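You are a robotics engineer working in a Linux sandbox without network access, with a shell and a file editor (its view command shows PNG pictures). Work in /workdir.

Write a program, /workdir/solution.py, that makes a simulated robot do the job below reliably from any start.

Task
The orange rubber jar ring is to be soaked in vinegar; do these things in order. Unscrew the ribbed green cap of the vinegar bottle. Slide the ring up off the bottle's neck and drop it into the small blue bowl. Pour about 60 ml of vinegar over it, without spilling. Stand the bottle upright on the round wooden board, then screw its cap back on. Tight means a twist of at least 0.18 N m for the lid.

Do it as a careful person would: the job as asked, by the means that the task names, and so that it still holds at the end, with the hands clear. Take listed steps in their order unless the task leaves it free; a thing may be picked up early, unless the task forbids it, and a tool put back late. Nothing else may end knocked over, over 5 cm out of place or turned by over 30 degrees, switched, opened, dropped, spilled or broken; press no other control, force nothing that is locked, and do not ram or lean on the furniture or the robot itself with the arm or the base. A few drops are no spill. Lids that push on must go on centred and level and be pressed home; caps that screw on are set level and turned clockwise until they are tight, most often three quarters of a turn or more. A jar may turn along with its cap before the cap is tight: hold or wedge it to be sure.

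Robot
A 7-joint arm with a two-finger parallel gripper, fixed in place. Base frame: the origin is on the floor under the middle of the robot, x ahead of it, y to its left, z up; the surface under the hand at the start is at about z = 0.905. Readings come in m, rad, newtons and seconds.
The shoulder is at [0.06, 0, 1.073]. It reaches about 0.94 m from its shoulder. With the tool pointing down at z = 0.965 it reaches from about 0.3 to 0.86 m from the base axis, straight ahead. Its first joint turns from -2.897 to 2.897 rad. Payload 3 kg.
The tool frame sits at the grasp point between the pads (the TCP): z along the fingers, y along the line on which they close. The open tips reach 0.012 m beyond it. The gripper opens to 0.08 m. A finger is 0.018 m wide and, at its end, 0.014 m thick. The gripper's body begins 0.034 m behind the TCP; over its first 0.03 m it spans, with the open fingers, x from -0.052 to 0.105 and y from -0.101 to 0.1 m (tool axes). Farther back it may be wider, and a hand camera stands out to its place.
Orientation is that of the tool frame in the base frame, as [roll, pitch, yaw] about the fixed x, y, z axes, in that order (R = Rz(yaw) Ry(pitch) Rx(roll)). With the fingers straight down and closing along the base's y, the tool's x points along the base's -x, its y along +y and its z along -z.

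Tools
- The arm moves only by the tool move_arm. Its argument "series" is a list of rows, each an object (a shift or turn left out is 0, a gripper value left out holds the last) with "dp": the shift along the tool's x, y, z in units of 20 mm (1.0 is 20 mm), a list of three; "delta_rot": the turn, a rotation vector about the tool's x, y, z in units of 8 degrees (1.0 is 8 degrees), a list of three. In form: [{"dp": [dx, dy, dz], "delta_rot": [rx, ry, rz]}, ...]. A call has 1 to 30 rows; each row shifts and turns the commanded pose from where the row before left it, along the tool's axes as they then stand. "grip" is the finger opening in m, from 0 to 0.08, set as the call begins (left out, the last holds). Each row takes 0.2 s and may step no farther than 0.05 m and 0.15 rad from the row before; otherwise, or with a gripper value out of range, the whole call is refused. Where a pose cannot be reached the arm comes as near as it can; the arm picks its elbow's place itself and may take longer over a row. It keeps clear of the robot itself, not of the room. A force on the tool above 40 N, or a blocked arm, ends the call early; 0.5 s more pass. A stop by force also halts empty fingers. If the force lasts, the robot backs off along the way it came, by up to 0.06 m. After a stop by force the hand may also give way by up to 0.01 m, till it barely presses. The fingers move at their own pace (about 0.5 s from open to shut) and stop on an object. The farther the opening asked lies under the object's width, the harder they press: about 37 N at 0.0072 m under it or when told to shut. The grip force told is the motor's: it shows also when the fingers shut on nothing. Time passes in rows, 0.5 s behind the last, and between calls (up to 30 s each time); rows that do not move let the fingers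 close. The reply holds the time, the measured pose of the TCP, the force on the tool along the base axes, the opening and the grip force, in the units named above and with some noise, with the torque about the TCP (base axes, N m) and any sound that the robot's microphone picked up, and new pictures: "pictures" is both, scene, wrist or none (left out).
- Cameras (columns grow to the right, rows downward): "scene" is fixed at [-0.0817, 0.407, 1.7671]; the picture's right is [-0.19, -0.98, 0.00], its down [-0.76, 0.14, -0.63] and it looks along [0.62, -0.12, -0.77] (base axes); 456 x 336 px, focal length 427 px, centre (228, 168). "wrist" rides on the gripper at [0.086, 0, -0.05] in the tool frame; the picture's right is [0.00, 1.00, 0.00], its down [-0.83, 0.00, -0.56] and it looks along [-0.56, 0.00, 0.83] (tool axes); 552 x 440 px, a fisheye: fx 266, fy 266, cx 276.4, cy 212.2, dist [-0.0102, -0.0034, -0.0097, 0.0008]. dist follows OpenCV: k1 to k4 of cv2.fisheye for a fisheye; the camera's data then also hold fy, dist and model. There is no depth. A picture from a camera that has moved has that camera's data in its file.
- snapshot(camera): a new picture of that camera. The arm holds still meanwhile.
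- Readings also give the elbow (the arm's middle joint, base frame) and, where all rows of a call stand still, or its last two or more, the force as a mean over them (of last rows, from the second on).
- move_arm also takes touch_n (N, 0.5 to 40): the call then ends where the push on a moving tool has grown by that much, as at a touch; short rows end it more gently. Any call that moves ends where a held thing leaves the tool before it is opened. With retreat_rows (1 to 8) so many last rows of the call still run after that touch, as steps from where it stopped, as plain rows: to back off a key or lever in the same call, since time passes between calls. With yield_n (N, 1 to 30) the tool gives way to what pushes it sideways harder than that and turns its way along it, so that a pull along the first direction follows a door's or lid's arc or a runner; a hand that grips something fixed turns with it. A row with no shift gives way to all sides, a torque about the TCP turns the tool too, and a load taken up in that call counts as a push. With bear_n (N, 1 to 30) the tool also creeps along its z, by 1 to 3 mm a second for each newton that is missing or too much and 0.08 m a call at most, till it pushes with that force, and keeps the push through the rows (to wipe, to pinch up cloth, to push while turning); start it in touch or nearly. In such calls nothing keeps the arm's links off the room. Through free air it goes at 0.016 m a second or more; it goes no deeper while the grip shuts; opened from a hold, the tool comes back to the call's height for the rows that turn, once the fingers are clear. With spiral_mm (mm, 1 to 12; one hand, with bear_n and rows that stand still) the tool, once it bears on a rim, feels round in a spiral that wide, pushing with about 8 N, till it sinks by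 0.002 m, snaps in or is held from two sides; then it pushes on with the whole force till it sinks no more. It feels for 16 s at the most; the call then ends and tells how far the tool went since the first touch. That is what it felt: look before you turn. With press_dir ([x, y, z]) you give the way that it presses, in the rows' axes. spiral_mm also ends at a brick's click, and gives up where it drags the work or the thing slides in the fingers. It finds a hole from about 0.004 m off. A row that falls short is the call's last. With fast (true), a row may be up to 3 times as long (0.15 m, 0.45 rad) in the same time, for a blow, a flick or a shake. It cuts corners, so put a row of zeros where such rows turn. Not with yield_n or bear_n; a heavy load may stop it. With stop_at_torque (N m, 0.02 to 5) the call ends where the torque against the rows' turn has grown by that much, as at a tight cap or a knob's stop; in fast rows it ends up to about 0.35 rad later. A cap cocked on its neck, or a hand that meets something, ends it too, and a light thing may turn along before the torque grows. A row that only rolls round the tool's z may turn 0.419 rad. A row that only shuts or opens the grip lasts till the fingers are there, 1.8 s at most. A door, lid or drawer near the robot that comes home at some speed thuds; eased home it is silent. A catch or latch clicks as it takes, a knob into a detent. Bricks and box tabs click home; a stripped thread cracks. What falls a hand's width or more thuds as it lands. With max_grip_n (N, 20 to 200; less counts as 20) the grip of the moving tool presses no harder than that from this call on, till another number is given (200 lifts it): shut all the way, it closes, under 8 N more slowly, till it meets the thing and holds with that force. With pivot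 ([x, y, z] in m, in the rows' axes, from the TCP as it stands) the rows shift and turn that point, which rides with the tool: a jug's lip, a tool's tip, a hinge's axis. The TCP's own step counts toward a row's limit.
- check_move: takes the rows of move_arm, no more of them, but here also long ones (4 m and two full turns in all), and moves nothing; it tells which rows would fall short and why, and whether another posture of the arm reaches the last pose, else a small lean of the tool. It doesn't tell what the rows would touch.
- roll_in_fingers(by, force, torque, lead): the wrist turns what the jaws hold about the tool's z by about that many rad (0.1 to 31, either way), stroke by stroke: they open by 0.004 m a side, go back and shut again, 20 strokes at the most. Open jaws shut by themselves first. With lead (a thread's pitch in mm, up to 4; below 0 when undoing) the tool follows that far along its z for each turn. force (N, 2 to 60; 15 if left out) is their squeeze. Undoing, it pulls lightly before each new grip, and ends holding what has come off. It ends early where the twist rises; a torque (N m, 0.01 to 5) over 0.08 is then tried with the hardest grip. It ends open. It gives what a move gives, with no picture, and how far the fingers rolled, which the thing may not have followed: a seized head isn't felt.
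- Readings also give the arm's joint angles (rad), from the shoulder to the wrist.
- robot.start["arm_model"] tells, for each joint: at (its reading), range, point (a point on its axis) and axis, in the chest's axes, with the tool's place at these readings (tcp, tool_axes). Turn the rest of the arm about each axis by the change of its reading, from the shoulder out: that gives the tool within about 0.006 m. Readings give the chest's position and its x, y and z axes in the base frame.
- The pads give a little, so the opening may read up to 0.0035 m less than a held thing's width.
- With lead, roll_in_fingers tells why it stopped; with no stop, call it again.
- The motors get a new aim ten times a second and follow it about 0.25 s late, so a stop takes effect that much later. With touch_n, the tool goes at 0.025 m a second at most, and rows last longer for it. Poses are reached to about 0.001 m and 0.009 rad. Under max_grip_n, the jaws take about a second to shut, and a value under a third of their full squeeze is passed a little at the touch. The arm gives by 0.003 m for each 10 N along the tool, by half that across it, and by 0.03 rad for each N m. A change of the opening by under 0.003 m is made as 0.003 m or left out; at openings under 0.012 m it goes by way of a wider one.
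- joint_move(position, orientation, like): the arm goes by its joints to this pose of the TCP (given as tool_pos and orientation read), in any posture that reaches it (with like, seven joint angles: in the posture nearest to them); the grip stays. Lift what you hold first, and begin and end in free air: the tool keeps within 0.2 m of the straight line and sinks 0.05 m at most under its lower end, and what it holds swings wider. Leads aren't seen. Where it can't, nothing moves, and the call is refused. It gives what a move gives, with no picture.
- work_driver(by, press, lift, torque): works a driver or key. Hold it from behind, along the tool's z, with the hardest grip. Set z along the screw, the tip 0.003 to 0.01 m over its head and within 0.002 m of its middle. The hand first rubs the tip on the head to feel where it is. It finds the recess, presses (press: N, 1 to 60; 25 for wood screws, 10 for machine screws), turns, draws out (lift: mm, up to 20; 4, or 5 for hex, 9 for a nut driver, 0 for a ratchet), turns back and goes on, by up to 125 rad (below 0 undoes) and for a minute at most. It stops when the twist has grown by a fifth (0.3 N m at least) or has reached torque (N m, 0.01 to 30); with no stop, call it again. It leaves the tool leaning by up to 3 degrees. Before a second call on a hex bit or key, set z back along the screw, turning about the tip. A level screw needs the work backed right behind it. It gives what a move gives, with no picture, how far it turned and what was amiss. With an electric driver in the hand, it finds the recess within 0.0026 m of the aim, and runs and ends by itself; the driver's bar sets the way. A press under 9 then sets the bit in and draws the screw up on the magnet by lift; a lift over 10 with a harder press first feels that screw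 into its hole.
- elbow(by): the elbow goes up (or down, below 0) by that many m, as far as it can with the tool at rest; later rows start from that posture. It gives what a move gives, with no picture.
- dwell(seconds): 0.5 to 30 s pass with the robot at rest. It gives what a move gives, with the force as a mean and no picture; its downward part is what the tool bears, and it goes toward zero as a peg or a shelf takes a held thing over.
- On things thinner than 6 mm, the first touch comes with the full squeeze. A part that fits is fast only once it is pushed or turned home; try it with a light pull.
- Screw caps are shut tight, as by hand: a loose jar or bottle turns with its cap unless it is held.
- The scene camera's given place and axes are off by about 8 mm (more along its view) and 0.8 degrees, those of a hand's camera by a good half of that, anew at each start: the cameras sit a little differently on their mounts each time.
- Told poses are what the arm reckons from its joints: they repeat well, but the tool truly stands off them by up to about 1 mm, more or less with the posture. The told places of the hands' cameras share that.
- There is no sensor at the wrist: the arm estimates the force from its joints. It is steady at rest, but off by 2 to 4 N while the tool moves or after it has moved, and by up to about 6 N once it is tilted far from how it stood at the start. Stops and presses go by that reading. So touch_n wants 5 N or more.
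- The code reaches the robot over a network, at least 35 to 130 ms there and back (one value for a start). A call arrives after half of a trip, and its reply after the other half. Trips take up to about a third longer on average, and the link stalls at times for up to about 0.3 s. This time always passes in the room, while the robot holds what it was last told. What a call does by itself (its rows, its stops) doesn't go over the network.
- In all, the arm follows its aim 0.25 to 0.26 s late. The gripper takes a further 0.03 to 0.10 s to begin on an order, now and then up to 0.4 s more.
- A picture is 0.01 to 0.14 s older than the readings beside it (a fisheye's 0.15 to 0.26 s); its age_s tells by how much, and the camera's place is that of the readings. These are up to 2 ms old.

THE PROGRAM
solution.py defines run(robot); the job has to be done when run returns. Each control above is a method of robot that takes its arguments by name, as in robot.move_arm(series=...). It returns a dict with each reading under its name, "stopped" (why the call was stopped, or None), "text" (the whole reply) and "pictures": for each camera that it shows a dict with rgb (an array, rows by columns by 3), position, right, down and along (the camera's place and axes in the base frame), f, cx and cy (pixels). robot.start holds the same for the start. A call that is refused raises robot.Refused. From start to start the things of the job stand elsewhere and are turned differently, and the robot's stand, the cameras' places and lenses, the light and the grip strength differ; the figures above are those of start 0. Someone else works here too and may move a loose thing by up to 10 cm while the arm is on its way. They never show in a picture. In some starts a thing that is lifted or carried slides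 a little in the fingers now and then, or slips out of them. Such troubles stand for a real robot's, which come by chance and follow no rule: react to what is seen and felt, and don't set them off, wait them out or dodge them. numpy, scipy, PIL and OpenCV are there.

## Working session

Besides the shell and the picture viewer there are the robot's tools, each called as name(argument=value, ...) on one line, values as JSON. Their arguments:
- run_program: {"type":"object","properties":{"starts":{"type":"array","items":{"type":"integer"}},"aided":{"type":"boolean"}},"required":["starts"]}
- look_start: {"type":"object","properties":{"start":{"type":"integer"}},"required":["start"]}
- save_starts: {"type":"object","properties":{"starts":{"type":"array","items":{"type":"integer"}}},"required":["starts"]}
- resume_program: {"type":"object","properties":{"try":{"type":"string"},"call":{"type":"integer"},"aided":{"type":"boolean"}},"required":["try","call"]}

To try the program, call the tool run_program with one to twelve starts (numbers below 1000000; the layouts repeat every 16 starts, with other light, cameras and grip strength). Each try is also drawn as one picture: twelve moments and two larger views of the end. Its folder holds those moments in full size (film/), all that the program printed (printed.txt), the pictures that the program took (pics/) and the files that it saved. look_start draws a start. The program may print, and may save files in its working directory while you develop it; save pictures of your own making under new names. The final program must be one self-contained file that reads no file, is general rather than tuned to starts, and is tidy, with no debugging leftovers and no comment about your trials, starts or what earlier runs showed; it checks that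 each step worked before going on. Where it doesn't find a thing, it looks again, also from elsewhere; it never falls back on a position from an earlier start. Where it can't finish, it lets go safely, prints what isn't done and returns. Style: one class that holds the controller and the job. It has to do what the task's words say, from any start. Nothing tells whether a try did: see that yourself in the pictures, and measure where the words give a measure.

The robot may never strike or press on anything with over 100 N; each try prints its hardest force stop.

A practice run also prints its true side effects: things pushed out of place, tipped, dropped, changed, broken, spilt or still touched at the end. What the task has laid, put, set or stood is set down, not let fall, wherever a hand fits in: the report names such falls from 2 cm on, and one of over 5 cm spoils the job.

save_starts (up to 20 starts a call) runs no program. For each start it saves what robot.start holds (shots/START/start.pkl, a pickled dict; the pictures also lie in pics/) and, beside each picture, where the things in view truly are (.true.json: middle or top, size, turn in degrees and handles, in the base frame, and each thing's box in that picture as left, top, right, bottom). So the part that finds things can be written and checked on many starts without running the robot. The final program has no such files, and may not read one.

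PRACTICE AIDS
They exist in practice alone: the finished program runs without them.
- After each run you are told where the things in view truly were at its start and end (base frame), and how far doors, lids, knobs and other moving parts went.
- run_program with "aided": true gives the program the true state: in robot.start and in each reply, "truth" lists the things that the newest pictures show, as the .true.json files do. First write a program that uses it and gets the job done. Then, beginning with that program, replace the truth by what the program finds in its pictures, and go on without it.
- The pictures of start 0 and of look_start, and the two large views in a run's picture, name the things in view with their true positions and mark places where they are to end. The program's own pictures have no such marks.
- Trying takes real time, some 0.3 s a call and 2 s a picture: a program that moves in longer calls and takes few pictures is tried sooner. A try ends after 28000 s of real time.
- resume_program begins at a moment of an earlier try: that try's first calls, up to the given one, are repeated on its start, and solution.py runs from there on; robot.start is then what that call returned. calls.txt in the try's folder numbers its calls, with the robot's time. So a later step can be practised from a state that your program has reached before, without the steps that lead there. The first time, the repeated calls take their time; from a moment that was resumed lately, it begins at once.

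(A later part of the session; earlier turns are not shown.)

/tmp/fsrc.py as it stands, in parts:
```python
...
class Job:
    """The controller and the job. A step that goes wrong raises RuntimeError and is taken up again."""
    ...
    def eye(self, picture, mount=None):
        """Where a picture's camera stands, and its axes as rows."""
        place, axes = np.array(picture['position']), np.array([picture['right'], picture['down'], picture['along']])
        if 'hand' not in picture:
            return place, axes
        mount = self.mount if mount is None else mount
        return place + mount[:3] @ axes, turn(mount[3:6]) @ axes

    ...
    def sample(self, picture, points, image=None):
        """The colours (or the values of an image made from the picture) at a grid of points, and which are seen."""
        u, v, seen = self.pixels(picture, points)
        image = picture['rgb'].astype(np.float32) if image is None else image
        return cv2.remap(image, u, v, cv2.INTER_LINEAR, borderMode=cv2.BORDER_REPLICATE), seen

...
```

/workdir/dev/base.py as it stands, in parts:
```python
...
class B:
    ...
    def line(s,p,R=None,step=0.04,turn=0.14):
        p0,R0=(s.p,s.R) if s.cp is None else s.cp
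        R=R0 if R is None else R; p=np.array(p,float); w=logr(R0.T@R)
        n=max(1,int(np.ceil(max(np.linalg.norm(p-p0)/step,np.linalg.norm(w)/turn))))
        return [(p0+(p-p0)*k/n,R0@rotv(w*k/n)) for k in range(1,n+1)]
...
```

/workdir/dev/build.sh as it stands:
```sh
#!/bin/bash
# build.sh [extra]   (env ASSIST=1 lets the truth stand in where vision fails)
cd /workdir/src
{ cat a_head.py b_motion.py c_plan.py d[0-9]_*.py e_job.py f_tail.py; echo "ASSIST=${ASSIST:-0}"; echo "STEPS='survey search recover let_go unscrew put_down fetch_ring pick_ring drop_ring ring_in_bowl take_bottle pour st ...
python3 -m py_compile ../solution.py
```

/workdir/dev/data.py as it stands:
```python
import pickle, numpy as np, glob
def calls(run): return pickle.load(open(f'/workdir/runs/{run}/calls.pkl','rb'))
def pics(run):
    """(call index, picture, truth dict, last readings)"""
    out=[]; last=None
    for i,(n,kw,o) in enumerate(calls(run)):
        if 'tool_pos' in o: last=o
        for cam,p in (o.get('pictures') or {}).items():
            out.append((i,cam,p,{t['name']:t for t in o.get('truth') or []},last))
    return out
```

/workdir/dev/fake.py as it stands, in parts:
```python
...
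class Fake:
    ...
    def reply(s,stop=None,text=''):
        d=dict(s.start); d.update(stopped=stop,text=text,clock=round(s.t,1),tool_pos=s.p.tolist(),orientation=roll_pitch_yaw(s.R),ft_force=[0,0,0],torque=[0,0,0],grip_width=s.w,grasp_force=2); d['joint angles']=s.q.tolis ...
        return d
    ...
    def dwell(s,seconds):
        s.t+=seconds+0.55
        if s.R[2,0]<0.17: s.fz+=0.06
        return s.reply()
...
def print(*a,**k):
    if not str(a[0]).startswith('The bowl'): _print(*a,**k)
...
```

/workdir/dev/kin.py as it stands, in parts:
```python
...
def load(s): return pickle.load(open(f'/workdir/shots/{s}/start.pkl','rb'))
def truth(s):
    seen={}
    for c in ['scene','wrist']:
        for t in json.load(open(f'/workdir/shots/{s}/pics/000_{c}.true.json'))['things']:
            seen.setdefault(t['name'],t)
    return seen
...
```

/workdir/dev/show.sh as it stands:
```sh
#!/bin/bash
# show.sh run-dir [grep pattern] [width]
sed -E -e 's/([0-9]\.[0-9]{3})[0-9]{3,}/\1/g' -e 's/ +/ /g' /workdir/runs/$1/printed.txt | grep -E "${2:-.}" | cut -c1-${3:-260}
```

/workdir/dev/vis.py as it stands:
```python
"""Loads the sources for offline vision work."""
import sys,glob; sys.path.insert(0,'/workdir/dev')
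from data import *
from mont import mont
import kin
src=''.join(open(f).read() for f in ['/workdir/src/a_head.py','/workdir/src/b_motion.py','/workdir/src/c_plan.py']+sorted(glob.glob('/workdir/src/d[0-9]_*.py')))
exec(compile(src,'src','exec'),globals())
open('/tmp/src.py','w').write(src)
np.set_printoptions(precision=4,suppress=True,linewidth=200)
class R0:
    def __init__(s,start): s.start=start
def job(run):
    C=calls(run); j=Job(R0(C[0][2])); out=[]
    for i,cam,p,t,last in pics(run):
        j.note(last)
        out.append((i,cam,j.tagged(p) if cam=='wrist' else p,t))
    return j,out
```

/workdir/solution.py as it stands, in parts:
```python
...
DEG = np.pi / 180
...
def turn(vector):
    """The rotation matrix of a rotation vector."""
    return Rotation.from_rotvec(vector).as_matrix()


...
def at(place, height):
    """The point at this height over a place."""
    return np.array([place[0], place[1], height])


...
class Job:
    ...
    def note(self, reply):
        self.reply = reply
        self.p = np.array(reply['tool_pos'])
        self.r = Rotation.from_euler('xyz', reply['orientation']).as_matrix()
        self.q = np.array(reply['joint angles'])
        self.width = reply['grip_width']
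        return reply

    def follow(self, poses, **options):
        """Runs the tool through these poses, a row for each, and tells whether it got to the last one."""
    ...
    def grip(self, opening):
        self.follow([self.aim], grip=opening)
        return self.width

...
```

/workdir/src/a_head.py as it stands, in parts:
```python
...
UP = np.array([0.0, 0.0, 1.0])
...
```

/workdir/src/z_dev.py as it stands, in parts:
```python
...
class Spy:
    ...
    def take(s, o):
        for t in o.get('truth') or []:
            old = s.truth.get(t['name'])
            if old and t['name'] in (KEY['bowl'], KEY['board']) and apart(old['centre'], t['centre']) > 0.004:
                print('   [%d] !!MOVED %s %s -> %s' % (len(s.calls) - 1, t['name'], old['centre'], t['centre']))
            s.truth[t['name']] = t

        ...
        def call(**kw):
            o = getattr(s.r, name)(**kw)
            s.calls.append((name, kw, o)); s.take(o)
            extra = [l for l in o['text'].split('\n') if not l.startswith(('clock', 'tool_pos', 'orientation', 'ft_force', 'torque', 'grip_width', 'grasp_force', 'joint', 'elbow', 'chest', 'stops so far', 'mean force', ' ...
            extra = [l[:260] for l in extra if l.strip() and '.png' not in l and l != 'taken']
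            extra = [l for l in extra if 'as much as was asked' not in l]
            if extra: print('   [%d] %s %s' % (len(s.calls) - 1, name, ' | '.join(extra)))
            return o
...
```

```bash
cd /workdir; for f in e5 e6 e7 e8; do echo "#### $f"; cat dev/$f.py | head -60; done; for r in 006_start1 007_start1 008_start1 010_start1; do echo "## $r"; dev/show.sh $r "" 230 | head -60; done
```

```text
#### e5
def run(robot):
    b=B(robot)
    def tr(): print('   ',[(k[:6],v['centre'],v['yaw'],v['tilt']) for k,v in b.truth.items() if k in('rubber jar seal',)])
    c=np.array([0.547,0.394,0]); bowl=np.array([0.264,0.406,0])
    az=np.arctan2(c[1],c[0]-0.06)
    h=az+np.radians(70); u=np.array([np.cos(h),np.sin(h),0]); R=frame(h,np.pi/2)
    for k in range(3):
        for z in (1.11,1.12,1.13,1.14,1.15,1.16,1.18,1.2):
            o=b.go(c+[0,0,z],R,step=0.01,pictures='wrist'); b.brief('lift'); tr()
            if o['grasp_force']<3: break
        if o['grasp_force']>3: break
        b.go(c-0.1*u+[0,0,1.2],R,grip=0.08)
        b.go(c-0.1*u+[0,0,1.078],R)
        b.go(c+[0,0,1.078],R,step=0.02)
        b.still(2,grip=0.0,pictures='wrist'); b.brief('grip'); tr()
    b.go(c-0.1*u+[0,0,1.25],R,pictures='wrist'); b.brief('lift'); tr()
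    R2=frame(h+0.5,np.radians(30))
    b.go(bowl+[0,0,1.25],R2); b.brief('over bowl'); tr()
    b.go(bowl+[0,0,0.985],R2,pictures='wrist'); b.brief('in bowl'); tr()
    b.still(2,grip=0.07,pictures='wrist',show='drop'); tr()
    b.go(bowl+[0,0,1.05],R2,pictures='wrist'); b.brief('over bowl'); tr()
    b.go(bowl+[0,0,1.25],R2,grip=0.08)
    b.go(c-0.1*u+[0,0,1.25],R); b.brief('back')
#### e6
def run(robot):
    b=B(robot)
    def tr(): print('   ',[(k[:6],v['centre'],v['size'],v['yaw'],v['tilt']) for k,v in b.truth.items() if k in('rubber jar seal','condiment bottle')])
    c=np.array([0.547,0.394,0]); bowl=np.array([0.264,0.406,0])
    az=np.arctan2(c[1],c[0]-0.06)
    h=az+np.radians(70); u=np.array([np.cos(h),np.sin(h),0]); R=frame(h,np.pi/2)
    for z in (1.12,1.13,1.134,1.138,1.142,1.146,1.15,1.16,1.18,1.2):
        o=b.go(c+[0,0,z],R,step=0.01,pictures='wrist'); b.brief('lift'); tr()
        if o['stopped']: break
    b.take(robot.dwell(seconds=2)); b.brief('dw'); b.snap(); tr()
#### e7
def run(robot):
    b=B(robot)
    def tr(): return [(k[:6],v['centre'],v['yaw'],v['tilt']) for k,v in b.truth.items() if k in('rubber jar seal',)]
    c=b.T('condiment bottle')*[1,1,0]
    az=np.arctan2(c[1],c[0]-0.06)
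    h=az+np.radians(60); u=np.array([np.cos(h),np.sin(h),0]); R=frame(h,np.pi/2)
    p=c-0.1*u+[0,0,1.3]
    q,ok=b.kin.ik(p,R,[az-0.5,0.4,0.1,1.8,1.4,0.9,0],mid=0.3); print(q,ok)
    b.jump(p,R,q)
    b.go(c-0.1*u+[0,0,1.0775],R,pictures='wrist'); print(tr())
    c=b.T('condiment bottle')*[1,1,0]
    b.go(c+[0,0,1.0775],R,step=0.02)
    b.still(3,grip=0.0555,pictures='wrist')
    for z in (1.10,1.12,1.13,1.14,1.15,1.16,1.18,1.2,1.25,1.2,1.15,1.12,1.15,1.2):
        o=b.go(c+[0,0,z],R,step=0.01,pictures='wrist' if z in(1.12,1.15,1.2) else 'none'); print(o['clock'],b.p[2],o['grip_width'],o['grasp_force'],o['stopped'],tr())
#### e8
def run(robot):
    b=B(robot)
    def tr(): return [(k[:6],v['centre'],v['size'],v['yaw'],v['tilt']) for k,v in b.truth.items() if k in('rubber jar seal',)]
    c=np.array([0.547,0.394,0]); 
    az=np.arctan2(c[1],c[0]-0.06)
    h=az+np.radians(70); u=np.array([np.cos(h),np.sin(h),0]); R=frame(h,np.pi/2)
    for g in (0.042,0.048,0.036):
        b.go(c+[0,0,1.0775],R,step=0.02)
        b.still(3,grip=g); b.brief('grip %.3f'%g)
        for z in (1.13,1.15,1.15,1.17,1.2,1.2,1.2,1.15,1.13,1.11,1.082):
            o=b.go(c+[0,0,z],R,step=0.01,pictures='wrist' if z>1.12 else 'none'); print(o['clock'],b.p[2],o['grip_width'],o['grasp_force'],o['stopped'],tr())
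        b.still(3,grip=0.08)
## 006_start1
up t 46.3 p [0.3987 0.5704 1.2551] F [-0.4, 0.2, -0.1] T [0.09, 0.03, -0.09] w 0.0798 gf 0.1 q [ 0.94 0.43 0.15 1. -0.06 1.71 0.04] stop None
[0.0359 0.1349 0.1231 1.7665 1.4986 1.7294 1.2368] True
at ring t 52.5 p [0.5467 0.3938 1.0799] F [-3.1, -2.6, 0.8] T [0.16, 0.15, -0.16] w 0.0798 gf 0.0 q [0.15 0.36 0.22 1.97 1.53 1.5 0.82] stop None
 [('condim', [0.547, 0.394, 1.021], [0.066, 0.066, 0.233], -175.0, 0), ('lid', [0.401, 0.57, 0.914], [0.032, 0.032, 0.018], -59.0, 0), ('rubber', [0.547, 0.394, 1.078], [0.06, 0.06, 0.003], -175.0, 0)]
grip t 53.5 p [0.5467 0.3938 1.0799] F [-2.9, -2.6, 0.7] T [0.16, 0.13, -0.14] w 0.0638 gf 0.0 q [0.15 0.36 0.22 1.97 1.53 1.5 0.82] stop None
 [('condim', [0.547, 0.394, 1.021], [0.066, 0.066, 0.233], -175.0, 0), ('lid', [0.401, 0.57, 0.914], [0.032, 0.032, 0.018], -59.0, 0), ('rubber', [0.547, 0.394, 1.078], [0.06, 0.06, 0.003], -175.0, 0)]
grip t 54.4 p [0.5467 0.3938 1.0798] F [-3.0, -2.6, 0.7] T [0.17, 0.13, -0.16] w 0.0589 gf 0.1 q [0.15 0.36 0.22 1.97 1.53 1.5 0.82] stop None
 [('condim', [0.547, 0.394, 1.021], [0.066, 0.066, 0.233], -175.0, 0), ('lid', [0.401, 0.57, 0.914], [0.032, 0.032, 0.018], -59.0, 0), ('rubber', [0.547, 0.394, 1.078], [0.06, 0.06, 0.003], -175.0, 0)]
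grip t 55.7 p [0.5466 0.3938 1.0799] F [-3.5, -2.8, 0.7] T [0.16, 0.14, -0.15] w 0.0574 gf 11.2 q [0.15 0.36 0.22 1.97 1.53 1.5 0.82] stop None
 [('condim', [0.547, 0.394, 1.021], [0.066, 0.066, 0.233], -175.0, 0), ('lid', [0.401, 0.57, 0.914], [0.032, 0.032, 0.018], -59.0, 0), ('rubber', [0.547, 0.394, 1.078], [0.06, 0.06, 0.003], -175.0, 0)]
grip t 57.0 p [0.5466 0.3938 1.0799] F [-3.0, -2.6, 0.6] T [0.16, 0.13, -0.14] w 0.057 gf 24.7 q [0.15 0.36 0.22 1.97 1.53 1.5 0.82] stop None
 [('condim', [0.547, 0.394, 1.021], [0.066, 0.066, 0.233], -175.0, 0), ('lid', [0.401, 0.57, 0.914], [0.032, 0.032, 0.018], -59.0, 0), ('rubber', [0.547, 0.394, 1.078], [0.06, 0.06, 0.003], -175.0, 0)]
lift t 58.1 p [0.5472 0.3947 1.1003] F [-2.2, -1.6, 1.1] T [0.07, 0.1, -0.13] w 0.057 gf 24.3 q [0.15 0.33 0.22 1.96 1.53 1.5 0.86] stop None
 [('condim', [0.547, 0.394, 1.021], [0.066, 0.066, 0.233], -175.0, 0), ('lid', [0.401, 0.57, 0.914], [0.032, 0.032, 0.018], -59.0, 0), ('rubber', [0.547, 0.394, 1.098], [0.06, 0.06, 0.003], -175.0, 0)]
lift t 59.5 p [0.5466 0.3941 1.1645] F [-3.1, -0.9, 0.9] T [0.07, 0.16, -0.19] w 0.0509 gf 0.1 q [0.14 0.23 0.23 1.94 1.54 1.52 0.97] stop stopped in row 5: the held thing left the tool; the commanded pose is now the measured one
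 [('condim', [0.547, 0.394, 1.021], [0.066, 0.066, 0.233], -175.0, 0), ('lid', [0.401, 0.57, 0.914], [0.032, 0.032, 0.018], -59.0, 0), ('rubber', [0.547, 0.393, 1.08], [0.06, 0.06, 0.003], 176.0, 2)]
lift t 60.8 p [0.5793 0.2988 1.2502] F [-2.8, -1.9, 1.8] T [0.05, 0.14, -0.14] w 0.054 gf 0.1 q [0.02 0.16 0.14 1.83 1.48 1.71 1.14] stop None
 [('condim', [0.547, 0.394, 1.021], [0.066, 0.066, 0.233], -175.0, 0), ('lid', [0.401, 0.57, 0.914], [0.032, 0.032, 0.018], -59.0, 0), ('rubber', [0.547, 0.393, 1.078], [0.06, 0.06, 0.003], 176.0, 2)]
over bowl t 63.2 p [0.2641 0.4054 1.2503] F [-0.8, -0.4, 1.1] T [0.1, -0.12, 0.04] w 0.054 gf 0.1 q [ 0.24 -0.45 0.5 2.05 0.72 1.57 1.4 ] stop None
 [('condim', [0.547, 0.394, 1.021], [0.066, 0.066, 0.233], -175.0, 0), ('lid', [0.401, 0.57, 0.914], [0.032, 0.032, 0.018], -59.0, 0), ('rubber', [0.547, 0.393, 1.078], [0.06, 0.06, 0.003], 176.0, 2)]
in bowl t 65.2 p [0.2642 0.4053 0.9895] F [-2.6, -1.2, -0.3] T [0.3, -0.18, -0.19] w 0.054 gf 0.1 q [ 0.28 -0.21 0.66 2.51 0.85 0.94 1.1 ] stop None
 [('condim', [0.547, 0.394, 1.021], [0.066, 0.066, 0.233], -175.0, 0), ('lid', [0.401, 0.57, 0.914], [0.032, 0.032, 0.018], -59.0, 0), ('rubber', [0.547, 0.393, 1.078], [0.06, 0.06, 0.003], 176.0, 2)]
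-- drop | clock: 66.3 | tool_pos: [0.2642, 0.4053, 0.9897] | orientation: [3.14, -0.524, 2.407] | ft_force: [-2.5, -1.2, -0.1] | mean force: [-2.48, -1.11, -0.16] | torque: [0.28, -0.18, -0.17] | grip_width: 0.0699 | grasp_force: 
 [('condim', [0.547, 0.394, 1.021], [0.066, 0.066, 0.233], -175.0, 0), ('lid', [0.401, 0.57, 0.914], [0.032, 0.032, 0.018], -59.0, 0), ('rubber', [0.547, 0.393, 1.078], [0.06, 0.06, 0.003], 176.0, 2)]
over bowl t 67.3 p [0.2641 0.4051 1.0501] F [-0.8, 1.1, -1.3] T [0.05, 0.08, -0.03] w 0.0699 gf 0.1 q [ 0.28 -0.33 0.62 2.45 0.82 1.11 1.18] stop None
 [('condim', [0.547, 0.394, 1.021], [0.066, 0.066, 0.233], -175.0, 0), ('lid', [0.401, 0.57, 0.914], [0.032, 0.032, 0.018], -59.0, 0), ('rubber', [0.547, 0.393, 1.078], [0.06, 0.06, 0.003], 176.0, 2)]
## 007_start1
lift t 59.1 p [0.5468 0.3936 1.1096] F [-1.3, -1.0, 0.2] T [0.19, 0.13, 0.03] w 0.057 gf 24.1 q [0.14 0.31 0.22 1.96 1.54 1.51 0.87] stop None
 [('rubber', [0.547, 0.394, 1.107], -175.0, 0)]
lift t 60.1 p [0.5465 0.3937 1.1202] F [-2.6, -1.6, 1.6] T [-0.02, 0.13, -0.13] w 0.057 gf 24.3 q [0.14 0.3 0.22 1.96 1.54 1.51 0.89] stop None
 [('rubber', [0.547, 0.394, 1.118], -175.0, 0)]
lift t 60.9 p [0.5469 0.3938 1.1296] F [-3.2, -1.5, 1.3] T [0.07, 0.15, -0.17] w 0.057 gf 24.1 q [0.14 0.28 0.22 1.96 1.54 1.51 0.91] stop None
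 [('rubber', [0.547, 0.394, 1.127], -175.0, 0)]
lift t 61.8 p [0.5466 0.3934 1.1402] F [-3.5, -2.0, -0.4] T [0.14, 0.13, -0.4] w 0.0559 gf 19.6 q [0.14 0.26 0.22 1.96 1.54 1.51 0.93] stop None
 [('rubber', [0.547, 0.393, 1.138], -175.0, 0)]
lift t 62.6 p [0.5464 0.3935 1.1494] F [-3.1, -0.7, 1.8] T [-0.04, 0.12, -0.2] w 0.0528 gf 0.0 q [0.14 0.26 0.23 1.95 1.54 1.52 0.95] stop stopped in row 2: the held thing left the tool; the commanded pose is now the measured one
 [('rubber', [0.546, 0.394, 1.08], 177.0, 2)]
grip t 67.9 p [0.5468 0.394 1.0779] F [-3.8, -2.5, 1.8] T [-0.04, 0.12, -0.25] w 0.0547 gf 40.6 q [0.14 0.37 0.23 1.96 1.52 1.5 0.82] stop None
 [('rubber', [0.547, 0.394, 1.078], 177.0, 2)]
lift t 69.2 p [0.5467 0.3943 1.1103] F [0.0, -1.1, 1.9] T [-0.03, 0.11, 0.13] w 0.0547 gf 41.4 q [0.13 0.31 0.24 1.96 1.53 1.51 0.88] stop None
 [('rubber', [0.547, 0.394, 1.111], 177.0, 2)]
lift t 70.2 p [0.5467 0.3942 1.1204] F [-3.8, 0.0, 1.9] T [-0.01, 0.15, -0.26] w 0.0547 gf 41.4 q [0.13 0.3 0.24 1.96 1.53 1.51 0.9 ] stop None
 [('rubber', [0.547, 0.394, 1.121], 177.0, 3)]
lift t 71.0 p [0.5469 0.3942 1.1296] F [-1.6, -0.1, -0.2] T [0.2, 0.15, -0.14] w 0.0547 gf 40.9 q [0.13 0.29 0.24 1.95 1.53 1.51 0.92] stop None
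 [('rubber', [0.547, 0.394, 1.13], 177.0, 2)]
lift t 72.4 p [0.5469 0.394 1.1404] F [-3.4, -1.5, 1.5] T [-0.02, 0.1, -0.31] w 0.0521 gf 41.9 q [0.13 0.27 0.24 1.95 1.53 1.51 0.93] stop None
 [('rubber', [0.547, 0.394, 1.138], 177.0, 3)]
lift t 73.9 p [0.5465 0.3943 1.1514] F [-2.5, -2.1, 2.7] T [-0.04, 0.17, -0.01] w 0.0027 gf 41.1 q [0.12 0.26 0.24 1.94 1.53 1.52 0.96] stop stopped in row 2: the held thing left the tool; the commanded pose is now the measured on
 [('rubber', [0.546, 0.392, 1.122], 115.0, 88)]
lift t 74.6 p [0.5472 0.3937 1.1601] F [-2.9, -0.6, 1.1] T [0.01, 0.13, -0.11] w 0.0027 gf 41.2 q [0.12 0.25 0.24 1.94 1.54 1.52 0.96] stop None
 [('rubber', [0.547, 0.392, 1.13], 112.0, 89)]
lift t 75.8 p [0.5472 0.3936 1.1802] F [-3.5, -0.2, 0.0] T [0.06, 0.17, -0.12] w 0.0027 gf 40.5 q [0.12 0.22 0.25 1.92 1.54 1.52 1. ] stop None
 [('rubber', [0.547, 0.392, 1.15], 110.0, 90)]
lift t 77.0 p [0.5473 0.3934 1.2002] F [-2.9, -2.1, -0.4] T [0.23, 0.11, -0.16] w 0.0027 gf 41.0 q [0.12 0.2 0.25 1.91 1.54 1.53 1.04] stop None
 [('rubber', [0.547, 0.392, 1.17], 110.0, 90)]
lift t 78.1 p [0.5796 0.2987 1.251 ] F [-1.5, 0.4, 0.9] T [0.16, 0.13, 0.02] w 0.0027 gf 41.2 q [0. 0.17 0.16 1.83 1.48 1.72 1.14] stop None
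 [('rubber', [0.58, 0.297, 1.221], 110.0, 90)]
over bowl t 80.5 p [0.2636 0.4054 1.2499] F [-0.6, 0.7, 1.3] T [-0.01, -0.03, 0.0] w 0.0027 gf 40.8 q [ 0.23 -0.45 0.51 2.06 0.74 1.57 1.39] stop None
 [('rubber', [0.283, 0.387, 1.236], -42.0, 90)]
in bowl t 82.5 p [0.2643 0.4071 0.9847] F [-0.5, -0.7, 0.1] T [0.14, -0.1, 0.0] w 0.0027 gf 41.0 q [ 0.26 -0.2 0.69 2.51 0.86 0.92 1.1 ] stop None
 [('rubber', [0.284, 0.389, 0.971], -42.0, 90)]
-- drop | clock: 83.8 | tool_pos: [0.2646, 0.407, 0.9848] | orientation: [3.138, -0.525, 2.405] | ft_force: [-1.4, 0.8, 1.0] | mean force: [-1.45, 0.59, 0.56] | torque: [-0.1, -0.17, -0.01] | grip_width: 0.0699 | grasp_force: 0.0 
 [('rubber', [0.248, 0.4, 0.923], -78.0, 162)]
over bowl t 84.8 p [0.2641 0.4065 1.05 ] F [-2.3, -2.1, 0.0] T [0.24, -0.16, -0.15] w 0.0699 gf 0.1 q [ 0.23 -0.34 0.67 2.44 0.84 1.12 1.17] stop None
 [('rubber', [0.248, 0.4, 0.923], -78.0, 162)]
back t 88.7 p [0.5793 0.2992 1.2505] F [-2.2, -2.4, 0.7] T [0.06, 0.16, -0.17] w 0.0802 gf 0.0 q [0.04 0.17 0.12 1.83 1.48 1.72 1.13] stop None
## 008_start1
lift t 57.3 p [0.5472 0.3943 1.1197] F [-2.7, -1.1, 1.3] T [-0.02, 0.15, -0.25] w 0.0574 gf 11.2 q [0.14 0.3 0.22 1.96 1.54 1.51 0.89] stop None
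 [('condim', [0.547, 0.394, 1.021], [0.066, 0.066, 0.233], -175.0, 0), ('rubber', [0.547, 0.394, 1.117], [0.06, 0.06, 0.003], -175.0, 0)]
lift t 58.1 p [0.5474 0.3943 1.13 ] F [-1.9, -1.8, 0.8] T [0.09, 0.07, -0.12] w 0.0574 gf 11.8 q [0.14 0.28 0.22 1.96 1.54 1.51 0.91] stop None
 [('condim', [0.547, 0.394, 1.021], [0.066, 0.066, 0.233], -175.0, 0), ('rubber', [0.547, 0.394, 1.128], [0.06, 0.06, 0.003], -175.0, 0)]
lift t 58.8 p [0.5474 0.3941 1.1341] F [-3.5, -1.5, 1.8] T [-0.02, 0.03, -0.28] w 0.0574 gf 10.6 q [0.14 0.28 0.22 1.95 1.54 1.51 0.92] stop None
 [('condim', [0.547, 0.394, 1.021], [0.066, 0.066, 0.233], -175.0, 0), ('rubber', [0.547, 0.394, 1.132], [0.06, 0.06, 0.003], -175.0, 0)]
lift t 59.6 p [0.5475 0.3941 1.1377] F [-4.9, -0.7, -0.7] T [0.25, 0.19, -0.37] w 0.0574 gf 11.1 q [0.14 0.27 0.22 1.95 1.54 1.51 0.92] stop None
 [('condim', [0.547, 0.394, 1.021], [0.066, 0.066, 0.233], -175.0, 0), ('rubber', [0.547, 0.394, 1.136], [0.06, 0.06, 0.003], -175.0, 0)]
lift t 60.5 p [0.5473 0.3941 1.1418] F [-3.6, 1.5, 1.1] T [0.11, 0.12, -0.13] w 0.0559 gf 5.5 q [0.14 0.26 0.22 1.95 1.54 1.51 0.93] stop stopped in row 1: the held thing left the tool; the commanded pose is now the measured one
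 [('condim', [0.547, 0.394, 1.021], [0.066, 0.066, 0.233], -175.0, 0), ('rubber', [0.547, 0.394, 1.138], [0.06, 0.06, 0.003], -175.0, 0)]
dw t 63.0 p [0.5473 0.3941 1.1417] F [-3.5, 1.5, 1.1] T [0.1, 0.12, -0.13] w 0.0574 gf 10.6 q [0.14 0.26 0.22 1.95 1.54 1.51 0.93] stop None
 [('condim', [0.547, 0.394, 1.021], [0.066, 0.066, 0.233], -175.0, 0), ('rubber', [0.547, 0.394, 1.138], [0.06, 0.06, 0.003], -175.0, 0)]
## 010_start1
grip 0.042 t 54.6 p [0.547 0.3945 1.0777] F [-3.6, -1.5, 2.1] T [0.01, 0.09, -0.07] w 0.0566 gf 40.9 q [0.15 0.36 0.22 1.97 1.53 1.5 0.82] stop None
56.4 1.1298 0.0566 40.7 None [('rubber', [0.548, 0.393, 1.13], [0.06, 0.06, 0.003], -175.0, 1)]
57.4 1.1495 0.0422 1.5 stopped in row 3: the held thing left the tool; the commanded pose is now the measured one [('rubber', [0.548, 0.393, 1.145], [0.06, 0.06, 0.003], -176.0, 0)]
58.2 1.1498 0.0422 1.5 None [('rubber', [0.548, 0.393, 1.145], [0.06, 0.06, 0.003], -176.0, 0)]
59.3 1.1703 0.0422 1.5 None [('rubber', [0.547, 0.393, 1.166], [0.06, 0.06, 0.003], -176.0, 0)]
60.7 1.2002 0.0422 1.8 None [('rubber', [0.547, 0.393, 1.196], [0.06, 0.06, 0.003], -176.0, 0)]
61.5 1.2003 0.0422 1.5 None [('rubber', [0.547, 0.393, 1.196], [0.06, 0.06, 0.003], -176.0, 0)]
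62.2 1.2002 0.0422 1.2 None [('rubber', [0.547, 0.393, 1.196], [0.06, 0.06, 0.003], -176.0, 0)]
64.0 1.1502 0.0422 1.9 None [('rubber', [0.547, 0.393, 1.146], [0.06, 0.06, 0.003], -176.0, 0)]
65.7 1.1304 0.0555 40.9 None [('rubber', [0.547, 0.393, 1.126], [0.06, 0.06, 0.003], -177.0, 0)]
66.6 1.1098 0.0559 40.8 None [('rubber', [0.547, 0.392, 1.105], [0.06, 0.06, 0.003], -177.0, 0)]
67.8 1.0832 0.0559 41.2 None [('rubber', [0.547, 0.393, 1.079], [0.06, 0.06, 0.003], -177.0, 0)]
grip 0.048 t 71.3 p [0.547 0.3939 1.0775] F [-3.0, -1.7, 2.2] T [-0.08, 0.14, -0.01] w 0.0574 gf 38.6 q [0.14 0.36 0.23 1.97 1.53 1.5 0.82] stop None
73.0 1.1305 0.0574 39.0 None [('rubber', [0.547, 0.394, 1.131], [0.06, 0.06, 0.003], -173.0, 1)]
74.1 1.1508 0.046 1.0 stopped in row 3: the held thing left the tool; the commanded pose is now the measured one [('rubber', [0.547, 0.394, 1.145], [0.06, 0.06, 0.003], -173.0, 2)]
74.9 1.1499 0.049 0.1 None [('rubber', [0.546, 0.395, 1.079], [0.06, 0.06, 0.003], -180.0, 7)]
76.1 1.1701 0.049 0.1 None [('rubber', [0.546, 0.395, 1.078], [0.06, 0.06, 0.003], -180.0, 7)]
77.4 1.1999 0.049 0.0 None [('rubber', [0.546, 0.395, 1.078], [0.06, 0.06, 0.003], -180.0, 7)]
78.2 1.1997 0.049 0.1 None [('rubber', [0.546, 0.395, 1.078], [0.06, 0.06, 0.003], -180.0, 7)]
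79.0 1.1997 0.049 0.0 None [('rubber', [0.546, 0.395, 1.078], [0.06, 0.06, 0.003], -180.0, 7)]
80.7 1.15 0.049 0.0 None [('rubber', [0.546, 0.395, 1.078], [0.06, 0.06, 0.003], -180.0, 7)]
81.9 1.1299 0.049 0.0 None [('rubber', [0.546, 0.395, 1.078], [0.06, 0.06, 0.003], -180.0, 7)]
82.8 1.1103 0.049 0.1 None [('rubber', [0.546, 0.395, 1.078], [0.06, 0.06, 0.003], -180.0, 7)]
84.0 1.0887 0.049 0.5 None [('rubber', [0.546, 0.395, 1.078], [0.06, 0.06, 0.003], -180.0, 7)]
grip 0.036 t 88.3 p [0.5467 0.3936 1.0781] F [-2.7, -1.0, 2.2] T [0.05, 0.06, -0.1] w 0.0555 gf 40.7 q [0.13 0.36 0.24 1.97 1.52 1.49 0.82] stop None
90.1 1.1302 0.0555 40.4 None [('rubber', [0.546, 0.394, 1.13], [0.06, 0.06, 0.003], -180.0, 6)]
91.2 1.1509 0.0365 2.5 None [('rubber', [0.547, 0.394, 1.146], [0.06, 0.06, 0.003], 179.0, 6)]
92.0 1.1507 0.0365 2.7 None [('rubber', [0.547, 0.394, 1.146], [0.06, 0.06, 0.003], 179.0, 6)]
93.2 1.1701 0.0365 2.7 None [('rubber', [0.547, 0.394, 1.166], [0.06, 0.06, 0.003], 179.0, 6)]
94.5 1.2008 0.0365 2.6 None [('rubber', [0.547, 0.394, 1.196], [0.06, 0.06, 0.003], 179.0, 6)]
95.3 1.2006 0.0361 2.0 None [('rubber', [0.546, 0.395, 1.196], [0.06, 0.06, 0.003], 176.0, 6)]
96.1 1.2006 0.0365 2.4 None [('rubber', [0.546, 0.395, 1.195], [0.06, 0.06, 0.003], 176.0, 6)]
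97.8 1.1511 0.0365 4.4 None [('rubber', [0.546, 0.395, 1.145], [0.06, 0.06, 0.003], 176.0, 6)]
99.0 1.1302 0.0524 41.5 None [('rubber', [0.546, 0.395, 1.123], [0.06, 0.06, 0.003], 176.0, 6)]
100.1 1.1103 0.0547 40.9 None [('rubber', [0.546, 0.395, 1.103], [0.06, 0.06, 0.003], 176.0, 6)]
101.2 1.085 0.0547 41.0 None [('rubber', [0.546, 0.395, 1.078], [0.06, 0.06, 0.003], 176.0, 6)]
```

```bash
cd /workdir; cat dev/e14.py | head -50; cat dev/last.sh; python3 - <<'E'
import sys,glob,os; sys.path.insert(0,'dev')
from data import *
for d in sorted(glob.glob('runs/*')):
    if not os.path.exists(d+'/calls.pkl'): continue
    run=os.path.basename(d)
    try: C=calls(run)
    except Exception as e: print(run,e); continue
    for i,c in enumerate(C):
        if len(c)!=3: break
        n,kw,o=c
        if n=='move_arm' and 0.03<kw.get('grip',0)<0.045 and o['grip_width']>0.05 and o['grasp_force']>15:
            print(run,i,'grip',kw['grip'])
            for k in range(i,min(i+6,len(C))):
                n,kw,o=C[k]
                if 'tool_pos' not in o: continue
                t=[t for t in o.get('truth') or [] if t['name']=='rubber jar seal']
                print('     ',n[:5],len(kw.get('series',[])),o['clock'],o['tool_pos'][2],o['grip_width'],o['grasp_force'],'LEFT' if o['stopped'] else '', ('dz %.1f tilt %d'%((t[0]['centre'][2]-o['tool_pos'][2])*1000,t[0]['tilt'])) if t else '')
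                if n=='joint_move' or n=='dwell': break
E
```

```text
def run(robot):
    j = resumed(robot, RUN, CALL)
    paths = j.pour_paths(j.place['bowl'])
    index = int(np.argmin([np.linalg.norm(p[1][0] - j.p) + np.linalg.norm(unturn(p[1][1].T @ j.r)) for p in paths]))
    upright, peek, near, (hand, r), further, _ = paths[index]
    sense = np.sign(unturn(r.T @ further[1])[2])
    j.go(upright); j.look(); j.go(peek)
    for tip in TIPS:
        j.go(near, (hand, r), step=0.03)
        j.go((hand, r @ turn([0, 0, sense * (tip - 6 - 60) * DEG])))
        j.go((hand, r @ turn([0, 0, sense * (tip - 60) * DEG])))
        t0 = j.reply['clock']; rec = [(0, j.reply['ft_force'][2])]
        for k in range(12):
            o = j.note(robot.dwell(seconds=0.5)); rec.append((round(o['clock'] - t0, 1), o['mean force'][2]))
        print('tip', tip, 'measured %.2f' % np.degrees(np.arccos(j.r[2, 0])), 'ml', [(t, round((f - rec[-1][1]) / 0.00981)) for t, f in rec], flush=True)
        j.go((hand, r)); j.go(near, peek, step=0.03)
        j.poured = tip
        j.look()
        j.go((peek[0] + 0.07 * UP + 0.06 * peek[1][:, 2], peek[1]), step=0.03); j.look(); j.go(upright, step=0.03); j.follow([j.aim] * 8); j.look(); j.go(peek)
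#!/bin/bash
cd /workdir/runs; d=$(ls -d * | tail -1); echo $d; date; sed -e 's/| chest.*\]\]//' $d/printed.txt | cut -c1-${1:-400}
014_start1 42 grip 0.039
      move_ 1 50.2 1.0766 0.0551 41.2  dz 1.4 tilt 0
      move_ 5 51.7 1.126 0.0551 40.6  dz 1.0 tilt 0
      move_ 6 53.2 1.1465 0.0391 1.3 LEFT dz -2.5 tilt 1
      move_ 1 54.0 1.1496 0.0391 1.3  dz -2.6 tilt 1
014_start10 107 grip 0.039
      move_ 1 144.2 1.0771 0.0589 30.2  dz 0.9 tilt 0
      move_ 5 145.8 1.1258 0.0589 29.5  dz 1.2 tilt 0
      move_ 6 147.4 1.1495 0.0373 3.2 LEFT dz -4.5 tilt 1
      move_ 1 148.1 1.1496 0.0373 3.2  dz -4.6 tilt 1
014_start12 42 grip 0.039
      move_ 1 48.6 1.0764 0.0552 35.9  dz 1.6 tilt 0
      move_ 5 50.2 1.1262 0.0552 36.3  dz 0.8 tilt 0
      move_ 6 52.0 1.1502 0.0396 1.5  dz -3.2 tilt 0
      move_ 5 53.6 1.2079 0.0396 1.5  dz -2.9 tilt 0
014_start4 42 grip 0.039
      move_ 1 55.0 1.0768 0.0573 32.9  dz 1.2 tilt 0
      move_ 5 56.7 1.1261 0.0573 33.4  dz 0.9 tilt 0
      move_ 6 58.4 1.1492 0.0375 2.3 LEFT dz -5.2 tilt 2
      move_ 1 59.3 1.1499 0.0375 2.4  dz -4.9 tilt 2
014_start7 44 grip 0.039
      move_ 1 54.7 1.0765 0.0559 31.5  dz 1.5 tilt 0
      move_ 5 56.3 1.1264 0.0559 30.9  dz 1.6 tilt 0
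      move_ 6 58.1 1.15 0.0395 1.7  dz -3.0 tilt 0
      move_ 5 59.8 1.2087 0.0395 1.3  dz -3.7 tilt 0
016_start34 68 grip 0.039
      move_ 1 116.7 1.0753 0.0587 32.8  dz 2.7 tilt 0
      move_ 5 118.3 1.1255 0.0587 33.0  dz 2.5 tilt 0
      move_ 6 119.7 1.1438 0.0383 2.5 LEFT dz -3.8 tilt 0
      move_ 2 120.7 1.1495 0.0383 3.1  dz -4.5 tilt 0
      move_ 5 122.3 1.2074 0.038 2.7  dz -4.4 tilt 0
      move_ 2 123.4 1.2075 0.038 2.3  dz -4.5 tilt 0
016_start35 86 grip 0.039
      move_ 1 138.2 1.0774 0.0551 26.7  dz 0.6 tilt 0
      move_ 5 139.8 1.1268 0.0551 26.5  dz 0.2 tilt 0
      move_ 6 141.2 1.1487 0.0397 3.0 LEFT dz -7.7 tilt 0
      move_ 1 142.0 1.1504 0.0388 0.1  dz -70.4 tilt 4
      move_ 5 143.6 1.2082 0.0388 0.1  dz -130.2 tilt 4
      move_ 2 144.5 1.2087 0.0388 0.1  dz -130.7 tilt 4
016_start38 80 grip 0.039
      move_ 1 133.8 1.0758 0.0566 34.5  dz 2.2 tilt 0
      move_ 5 135.3 1.1251 0.0566 35.6  dz 1.9 tilt 0
      move_ 6 137.1 1.1486 0.0386 2.3 LEFT dz -4.6 tilt 1
      move_ 1 137.9 1.1497 0.0386 1.8  dz -4.7 tilt 1
      move_ 5 139.4 1.207 0.0386 2.2  dz -5.0 tilt 1
      move_ 2 140.4 1.2078 0.0386 2.1  dz -4.8 tilt 1
016_start39 70 grip 0.039
      move_ 1 112.8 1.0783 0.0562 32.2  dz -0.3 tilt 0
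      move_ 5 114.4 1.127 0.0562 32.3  dz 0.0 tilt 1
      move_ 6 115.9 1.1506 0.0365 2.2 LEFT dz -8.6 tilt 1
      move_ 1 116.7 1.1505 0.0396 0.1  dz -68.5 tilt 22
      move_ 5 118.2 1.2089 0.0396 0.0  dz -126.9 tilt 22
      move_ 2 119.2 1.2087 0.0396 0.1  dz -126.7 tilt 22
016_start46 66 grip 0.039
      move_ 1 107.3 1.0776 0.0579 44.1  dz 0.4 tilt 0
      move_ 5 108.8 1.1269 0.0579 43.9  dz 0.1 tilt 0
      move_ 6 110.4 1.1512 0.0387 3.1 LEFT dz -5.2 tilt 1
      move_ 1 111.2 1.1511 0.0384 1.9  dz -5.1 tilt 1
      move_ 5 112.7 1.209 0.0384 2.7  dz -5.0 tilt 1
      move_ 2 113.7 1.2088 0.0384 2.0  dz -4.8 tilt 1
026_start50 113 grip 0.0375
      move_ 1 160.3 1.0739 0.0554 37.6  dz 4.1 tilt 1
      move_ 4 161.7 1.109 0.0554 36.8  dz 4.0 tilt 1
      move_ 4 162.8 1.173 0.0377 1.6 LEFT dz -2.0 tilt 1
      move_ 1 163.5 1.1934 0.0377 2.4  dz -1.4 tilt 1
      dwell 0 164.6 1.1931 0.0377 2.2  dz -2.1 tilt 1
026_start54 227 grip 0.0375
      move_ 1 331.7 1.0746 0.0584 42.3  dz 3.4 tilt 0
      move_ 4 333.0 1.1097 0.0584 42.2  dz 3.3 tilt 0
      move_ 4 334.1 1.1758 0.0356 0.0 LEFT dz -5.8 tilt 0
      move_ 1 334.8 1.1941 0.0372 0.1  dz -68.1 tilt 55
      dwell 0 335.9 1.1943 0.0372 0.0  dz -70.3 tilt 59
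026_start55 94 grip 0.0375
      move_ 1 131.9 1.0744 0.0559 44.0  dz 3.6 tilt 0
      move_ 4 133.3 1.1095 0.0559 44.1  dz 3.5 tilt 0
      move_ 4 134.3 1.1726 0.0381 2.5 LEFT dz -2.6 tilt 0
      move_ 1 135.1 1.195 0.0381 2.0  dz -3.0 tilt 0
      dwell 0 136.1 1.1945 0.0381 2.1  dz -2.5 tilt 0
026_start58 151 grip 0.0375
      move_ 1 189.9 1.0753 0.0547 42.3  dz 2.7 tilt 1
      move_ 4 191.3 1.1114 0.0547 42.9  dz 2.6 tilt 1
      move_ 4 192.4 1.174 0.038 1.9 LEFT dz -4.0 tilt 2
      move_ 1 193.2 1.1951 0.038 1.8  dz -4.1 tilt 2
      dwell 0 194.2 1.1955 0.038 2.2  dz -3.5 tilt 2
```

```bash
cd /workdir; cat > dev/resume.py <<'E'


def resumed(robot, run, call):
    """A Job in the state of an earlier try at this call."""
    import pickle
    calls = pickle.load(open(f'/workdir/runs/{run}/calls.pkl', 'rb')); notes = pickle.load(open(f'/workdir/runs/{run}/notes.pkl', 'rb'))
    now = robot.start
    robot.start = dict(calls[0][2], **{k: v for k, v in now.items() if k != 'pictures'})
    for _, _, o in calls[:call + 1]: robot.take(o)
    job = Job(robot)
    n = [n for n in notes if n['call'] <= call][-1]
    for k, v in n.items():
        if k not in ('call', 'by'): setattr(job, k, v)
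    return job
E
cat dev/mont.py; python3 - <<'E'
import sys; sys.path.insert(0,'dev')
from vis import *
import pickle
j,P=job('026_start54'); N=pickle.load(open('runs/026_start54/notes.pkl','rb'))
j.mount=N[-1]['mount']
ims=[]
for i,cam,p,t in P:
    if i in (220,223,244):
        c=np.array([0.490,0.614,0.905]); e=j.eye(p)[0]; d=(c-e); d[2]=0; d/=np.linalg.norm(d); s=np.array([-d[1],d[0],0])
        hs=np.arange(0.25,0.10,-0.00025); xs=np.arange(-0.05,0.05,0.00025)
        g=c+hs[:,None,None]*UP+xs[None,:,None]*s
        im,_=j.sample(p,g); im=np.ascontiguousarray(im.clip(0,255).astype(np.uint8))
        for h in np.arange(0.11,0.25,0.01):
            y=int((0.25-h)/0.00025); cv2.line(im,(0,y),(20,y),(255,0,0),1); cv2.putText(im,'%d'%round(h*1000),(22,y+4),0,0.4,(255,0,0),1)
        for x in (-0.03,0.03): cv2.line(im,(int((x+0.05)/0.00025),0),(int((x+0.05)/0.00025),600),(255,255,0),1)
        ims.append(im)
cv2.imwrite('/tmp/v.png',np.hstack(ims)[...,::-1])
E
```

```text
import sys,cv2,numpy as np
def mont(files,out,cols=3,scale=1.0,crop=None):
    ims=[]
    for f in files:
        im=cv2.imread(f) if isinstance(f,str) else f
        if crop: im=im[crop[1]:crop[3],crop[0]:crop[2]]
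        im=cv2.resize(im,None,fx=scale,fy=scale,interpolation=cv2.INTER_CUBIC if scale>1 else cv2.INTER_AREA)
        if isinstance(f,str): cv2.putText(im,'/'.join(f.split('/')[-3::2]).replace('.png',''),(3,14),0,0.45,(0,255,255),1)
        ims.append(im)
    h=max(i.shape[0] for i in ims); w=max(i.shape[1] for i in ims)
    M=np.zeros((h*((len(ims)+cols-1)//cols),w*cols,3),np.uint8)
    for k,i in enumerate(ims): M[k//cols*h:k//cols*h+i.shape[0],k%cols*w:k%cols*w+i.shape[1]]=i
    cv2.imwrite(out,M)
if __name__=='__main__':
    a=sys.argv; crop=None if a[4]=='-' else list(map(int,a[4].split(',')))
    mont(a[5:],a[1],int(a[2]),float(a[3]),crop)
```

View /tmp/v.png

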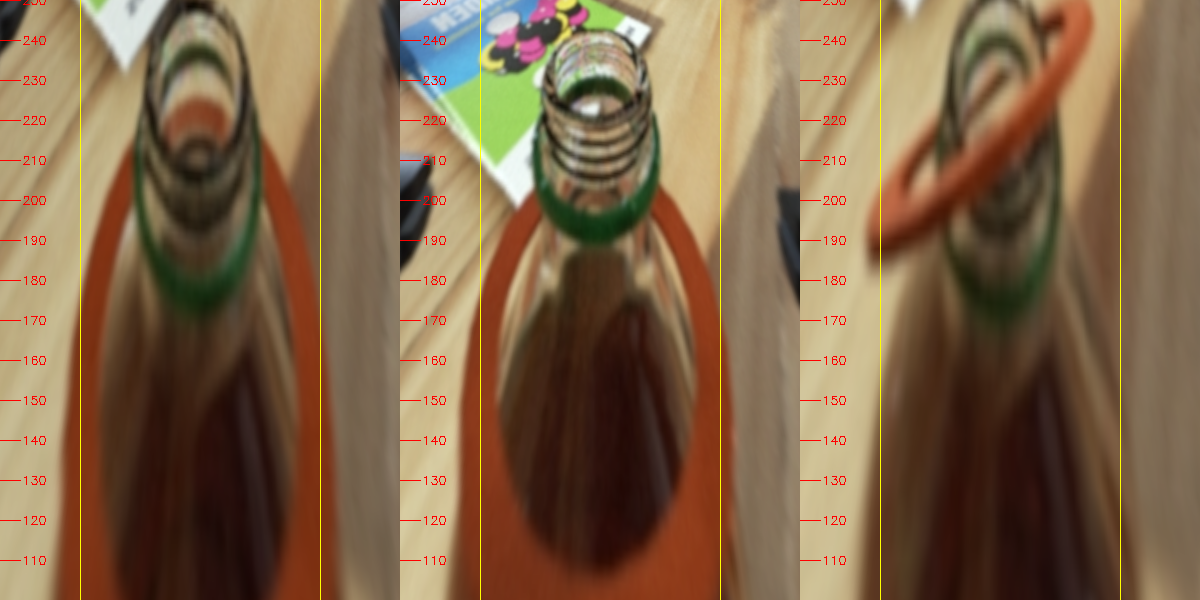

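```bash
cd /workdir; cat dev/resume.py > /tmp/x.py; cat >> /tmp/x.py <<'E'

def run(robot):
    j = resumed(robot, '026_start54', 226)
    j.held = None
    base, r = j.aim
    def ring(): return robot.truth['rubber jar seal']
    def say(tag):
        t = ring(); print('   ', tag, 'z %.4f w %.4f gf %.1f dz %.1f tilt %d' % (j.p[2], j.width, j.reply['grasp_force'], (t['centre'][2] - j.p[2]) * 1000, t['tilt']), 'LEFT' if j.reply['stopped'] else '', flush=True)
    def go(z, step=0.02, rr=None, **k):
        for _ in range(3):
            j.held = 'ring'
            ok = j.go((at(base, z), r if rr is None else rr), step=step, **k); j.held = None
            if ok: return
            say('stop')
    seat = 1.0778
    for dz in (4, 5.5, 7, 8, 9, 11, 14):
        go(seat - dz / 1000); j.grip(0.05); say('profile %.1f' % dz); j.grip(0.075)
    for dz, opening, step, top, roll, force in [(4, .0375, .028, 1.16, 0, 200)] * 3 + [(4, .030, .028, 1.16, 0, 200)] * 3 + [(4, .0375, .01, 1.155, 0, 200)] * 3 + [(4, .0375, .028, 1.16, 0, 20)] * 3 + [(4, .030, .028, 1.16, 0, 20)] * 3 + [(4, .0375, .028, 1.16, 25, 200)] * 3 + [(4, .044, .028, 1.16, 25, 200)] * 2 + [(4, .024, .028, 1.16, 0, 200)] * 2:
        print('trial', dz, opening, step, top, roll, force)
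        go(seat - dz / 1000, max_grip_n=force); j.grip(opening); j.follow([j.aim] * 3); say('pinch')
        go(1.11, 0.01)
        rr = r @ turn([0, 0, roll * DEG])
        if roll: go(1.114, rr=rr); say('rolled')
        go(top, step, rr); j.note(robot.dwell(seconds=0.7)); say('UP')
        if j.reply['grasp_force'] > 0.6:
            go(top); go(1.11, 0.01); 
            go(1.085 - (ring()['centre'][2] - j.p[2]), 0.01)
        j.grip(0.08)
        j.follow([j.aim], pictures='wrist')
        if ring()['centre'][2] > 1.085:
            say('HUNG'); break
E
dev/build.sh /tmp/x.py; tail -25 solution.py | head -5
```

```text
def sight(self, name, picture):
    out = _sight(self, name, picture); print('   sight', name, _err(self, 'cap' if 'cap' in self.marks else name, out)); return out
def fix_axis(self, name, pictures):
    _fix(self, name, pictures); print('   aimed', name, _err(self, 'cap' if 'cap' in self.marks else name, self.place[name]))
def look(self):
```

resume_program(try="026_start54", call=226, aided=true)

```text
start 54: the program ran to its end; ended at 361 s after 30 calls; force stops 0; side effects: none; picture: runs/027_start54/film.png
truly, at the start (base frame, m): condiment bottle middle [0.491, 0.613, 1.021], turned 8.0 degrees; rubber jar seal middle [0.491, 0.613, 1.077], turned 8.0 degrees; small bowl middle [0.473, 0.408, 0.938], turned 11.0 degrees; round cheese board middle [0.77, 0.36, 0.912], turned -23.0 degrees
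truly, at the end (base frame, m): condiment bottle middle [0.491, 0.614, 1.021], turned 20.0 degrees; rubber jar seal middle [0.49, 0.615, 1.123], turned 26.0 degrees; small bowl middle [0.473, 0.408, 0.938], turned 11.0 degrees; round cheese board middle [0.77, 0.36, 0.912], turned -23.0 degrees; lid middle [0.284, 0.601, 0.914], turned 168.0 degrees; garden magazine middle [0.539, 0.929, 0.912], turned -43.0 degrees; garden magazine middle [0.552, 0.933, 0.907], turned -47.0 degrees
7.0 tilt 2 
    profile 8.0 z 1.0700 w 0.0584 gf 38.0 dz 8.0 tilt 2 
    profile 9.0 z 1.0690 w 0.0540 gf 14.6 dz 15.0 tilt 15 
    profile 11.0 z 1.0668 w 0.0528 gf 16.4 dz 11.2 tilt 2 
    profile 14.0 z 1.0639 w 0.0548 gf 25.2 dz 14.1 tilt 2 
trial 4 0.0375 0.028 1.16 0 200
    pinch z 1.0737 w 0.0584 gf 41.9 dz 4.3 tilt 2 
   [26] move_arm stopped in row 2: the held thing left the tool; the commanded pose is now the measured one
    stop z 1.1595 w 0.0304 gf 10.3 dz -4.5 tilt 2 LEFT
    UP z 1.1596 w 0.0376 gf 0.1 dz -36.6 tilt 49 
    HUNG z 1.1596 w 0.0796 gf 0.0 dz -36.6 tilt 49 
cpu 1
```

```bash
cd /workdir; cat dev/resume.py > /tmp/x.py; cat >> /tmp/x.py <<'E'

def run(robot):
    j = resumed(robot, '026_start54', 226)
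    j.held = None
    base, r = j.aim
    def ring(): return robot.truth['rubber jar seal']
    def say(tag):
        t = ring(); print('   ', tag, 'z %.4f w %.4f gf %.1f dz %.1f tilt %d' % (j.p[2], j.width, j.reply['grasp_force'], (t['centre'][2] - j.p[2]) * 1000, t['tilt']), 'LEFT' if j.reply['stopped'] else '', flush=True)
    def go(z, step=0.02, rr=None, **k):
        for _ in range(3):
            j.held = 'ring'
            ok = j.go((at(base, z), r if rr is None else rr), step=step, **k); j.held = None
            if ok: return
            say('stop')
    seat = 1.0778
    for dz, opening, step, top, roll, force in [(6.5, .027, .028, 1.16, 0, 200)] * 3 + [(6.5, .027, .028, 1.16, 0, 20)] * 3 + [(6.5, .0, .028, 1.16, 0, 20)] * 3 + [(6.5, .031, .028, 1.16, 0, 200)] * 3 + [(6.5, .0375, .028, 1.16, 0, 20)] * 3 + [(6.5, .0, .028, 1.16, 0, 200)] * 2 + [(6.5, .0375, .028, 1.16, 0, 200)] * 3:
        print('trial', dz, opening, step, top, roll, force)
        go(seat - dz / 1000, max_grip_n=force); j.grip(opening); j.follow([j.aim] * 3); say('pinch')
        go(1.11, 0.01)
        rr = r @ turn([0, 0, roll * DEG])
        if roll: go(1.114, rr=rr); say('rolled')
        go(top, step, rr); j.note(robot.dwell(seconds=0.7)); say('UP')
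        j.follow([j.aim], pictures='wrist')
        if j.reply['grasp_force'] > 0.6 and ring()['centre'][2] > 1.14:
            go(1.145 - (ring()['centre'][2] - j.p[2]))
            for w in np.arange(j.width + 0.004, 0.06, 0.004): j.grip(w)
        j.grip(0.08)
        j.follow([j.aim], pictures='wrist'); say('released')
        if ring()['centre'][2] > 1.085:
            go(1.175); j.grip(0.04); print('comb', j.go((at(base, 1.10), r), touch_n=8, step=0.004)); say('combed'); j.grip(0.08); j.follow([j.aim], pictures='wrist')
        if abs(ring()['centre'][2] - 1.078) > 0.005:
            say('LOST'); break
E
dev/build.sh /tmp/x.py
```

```text
(no output)
```

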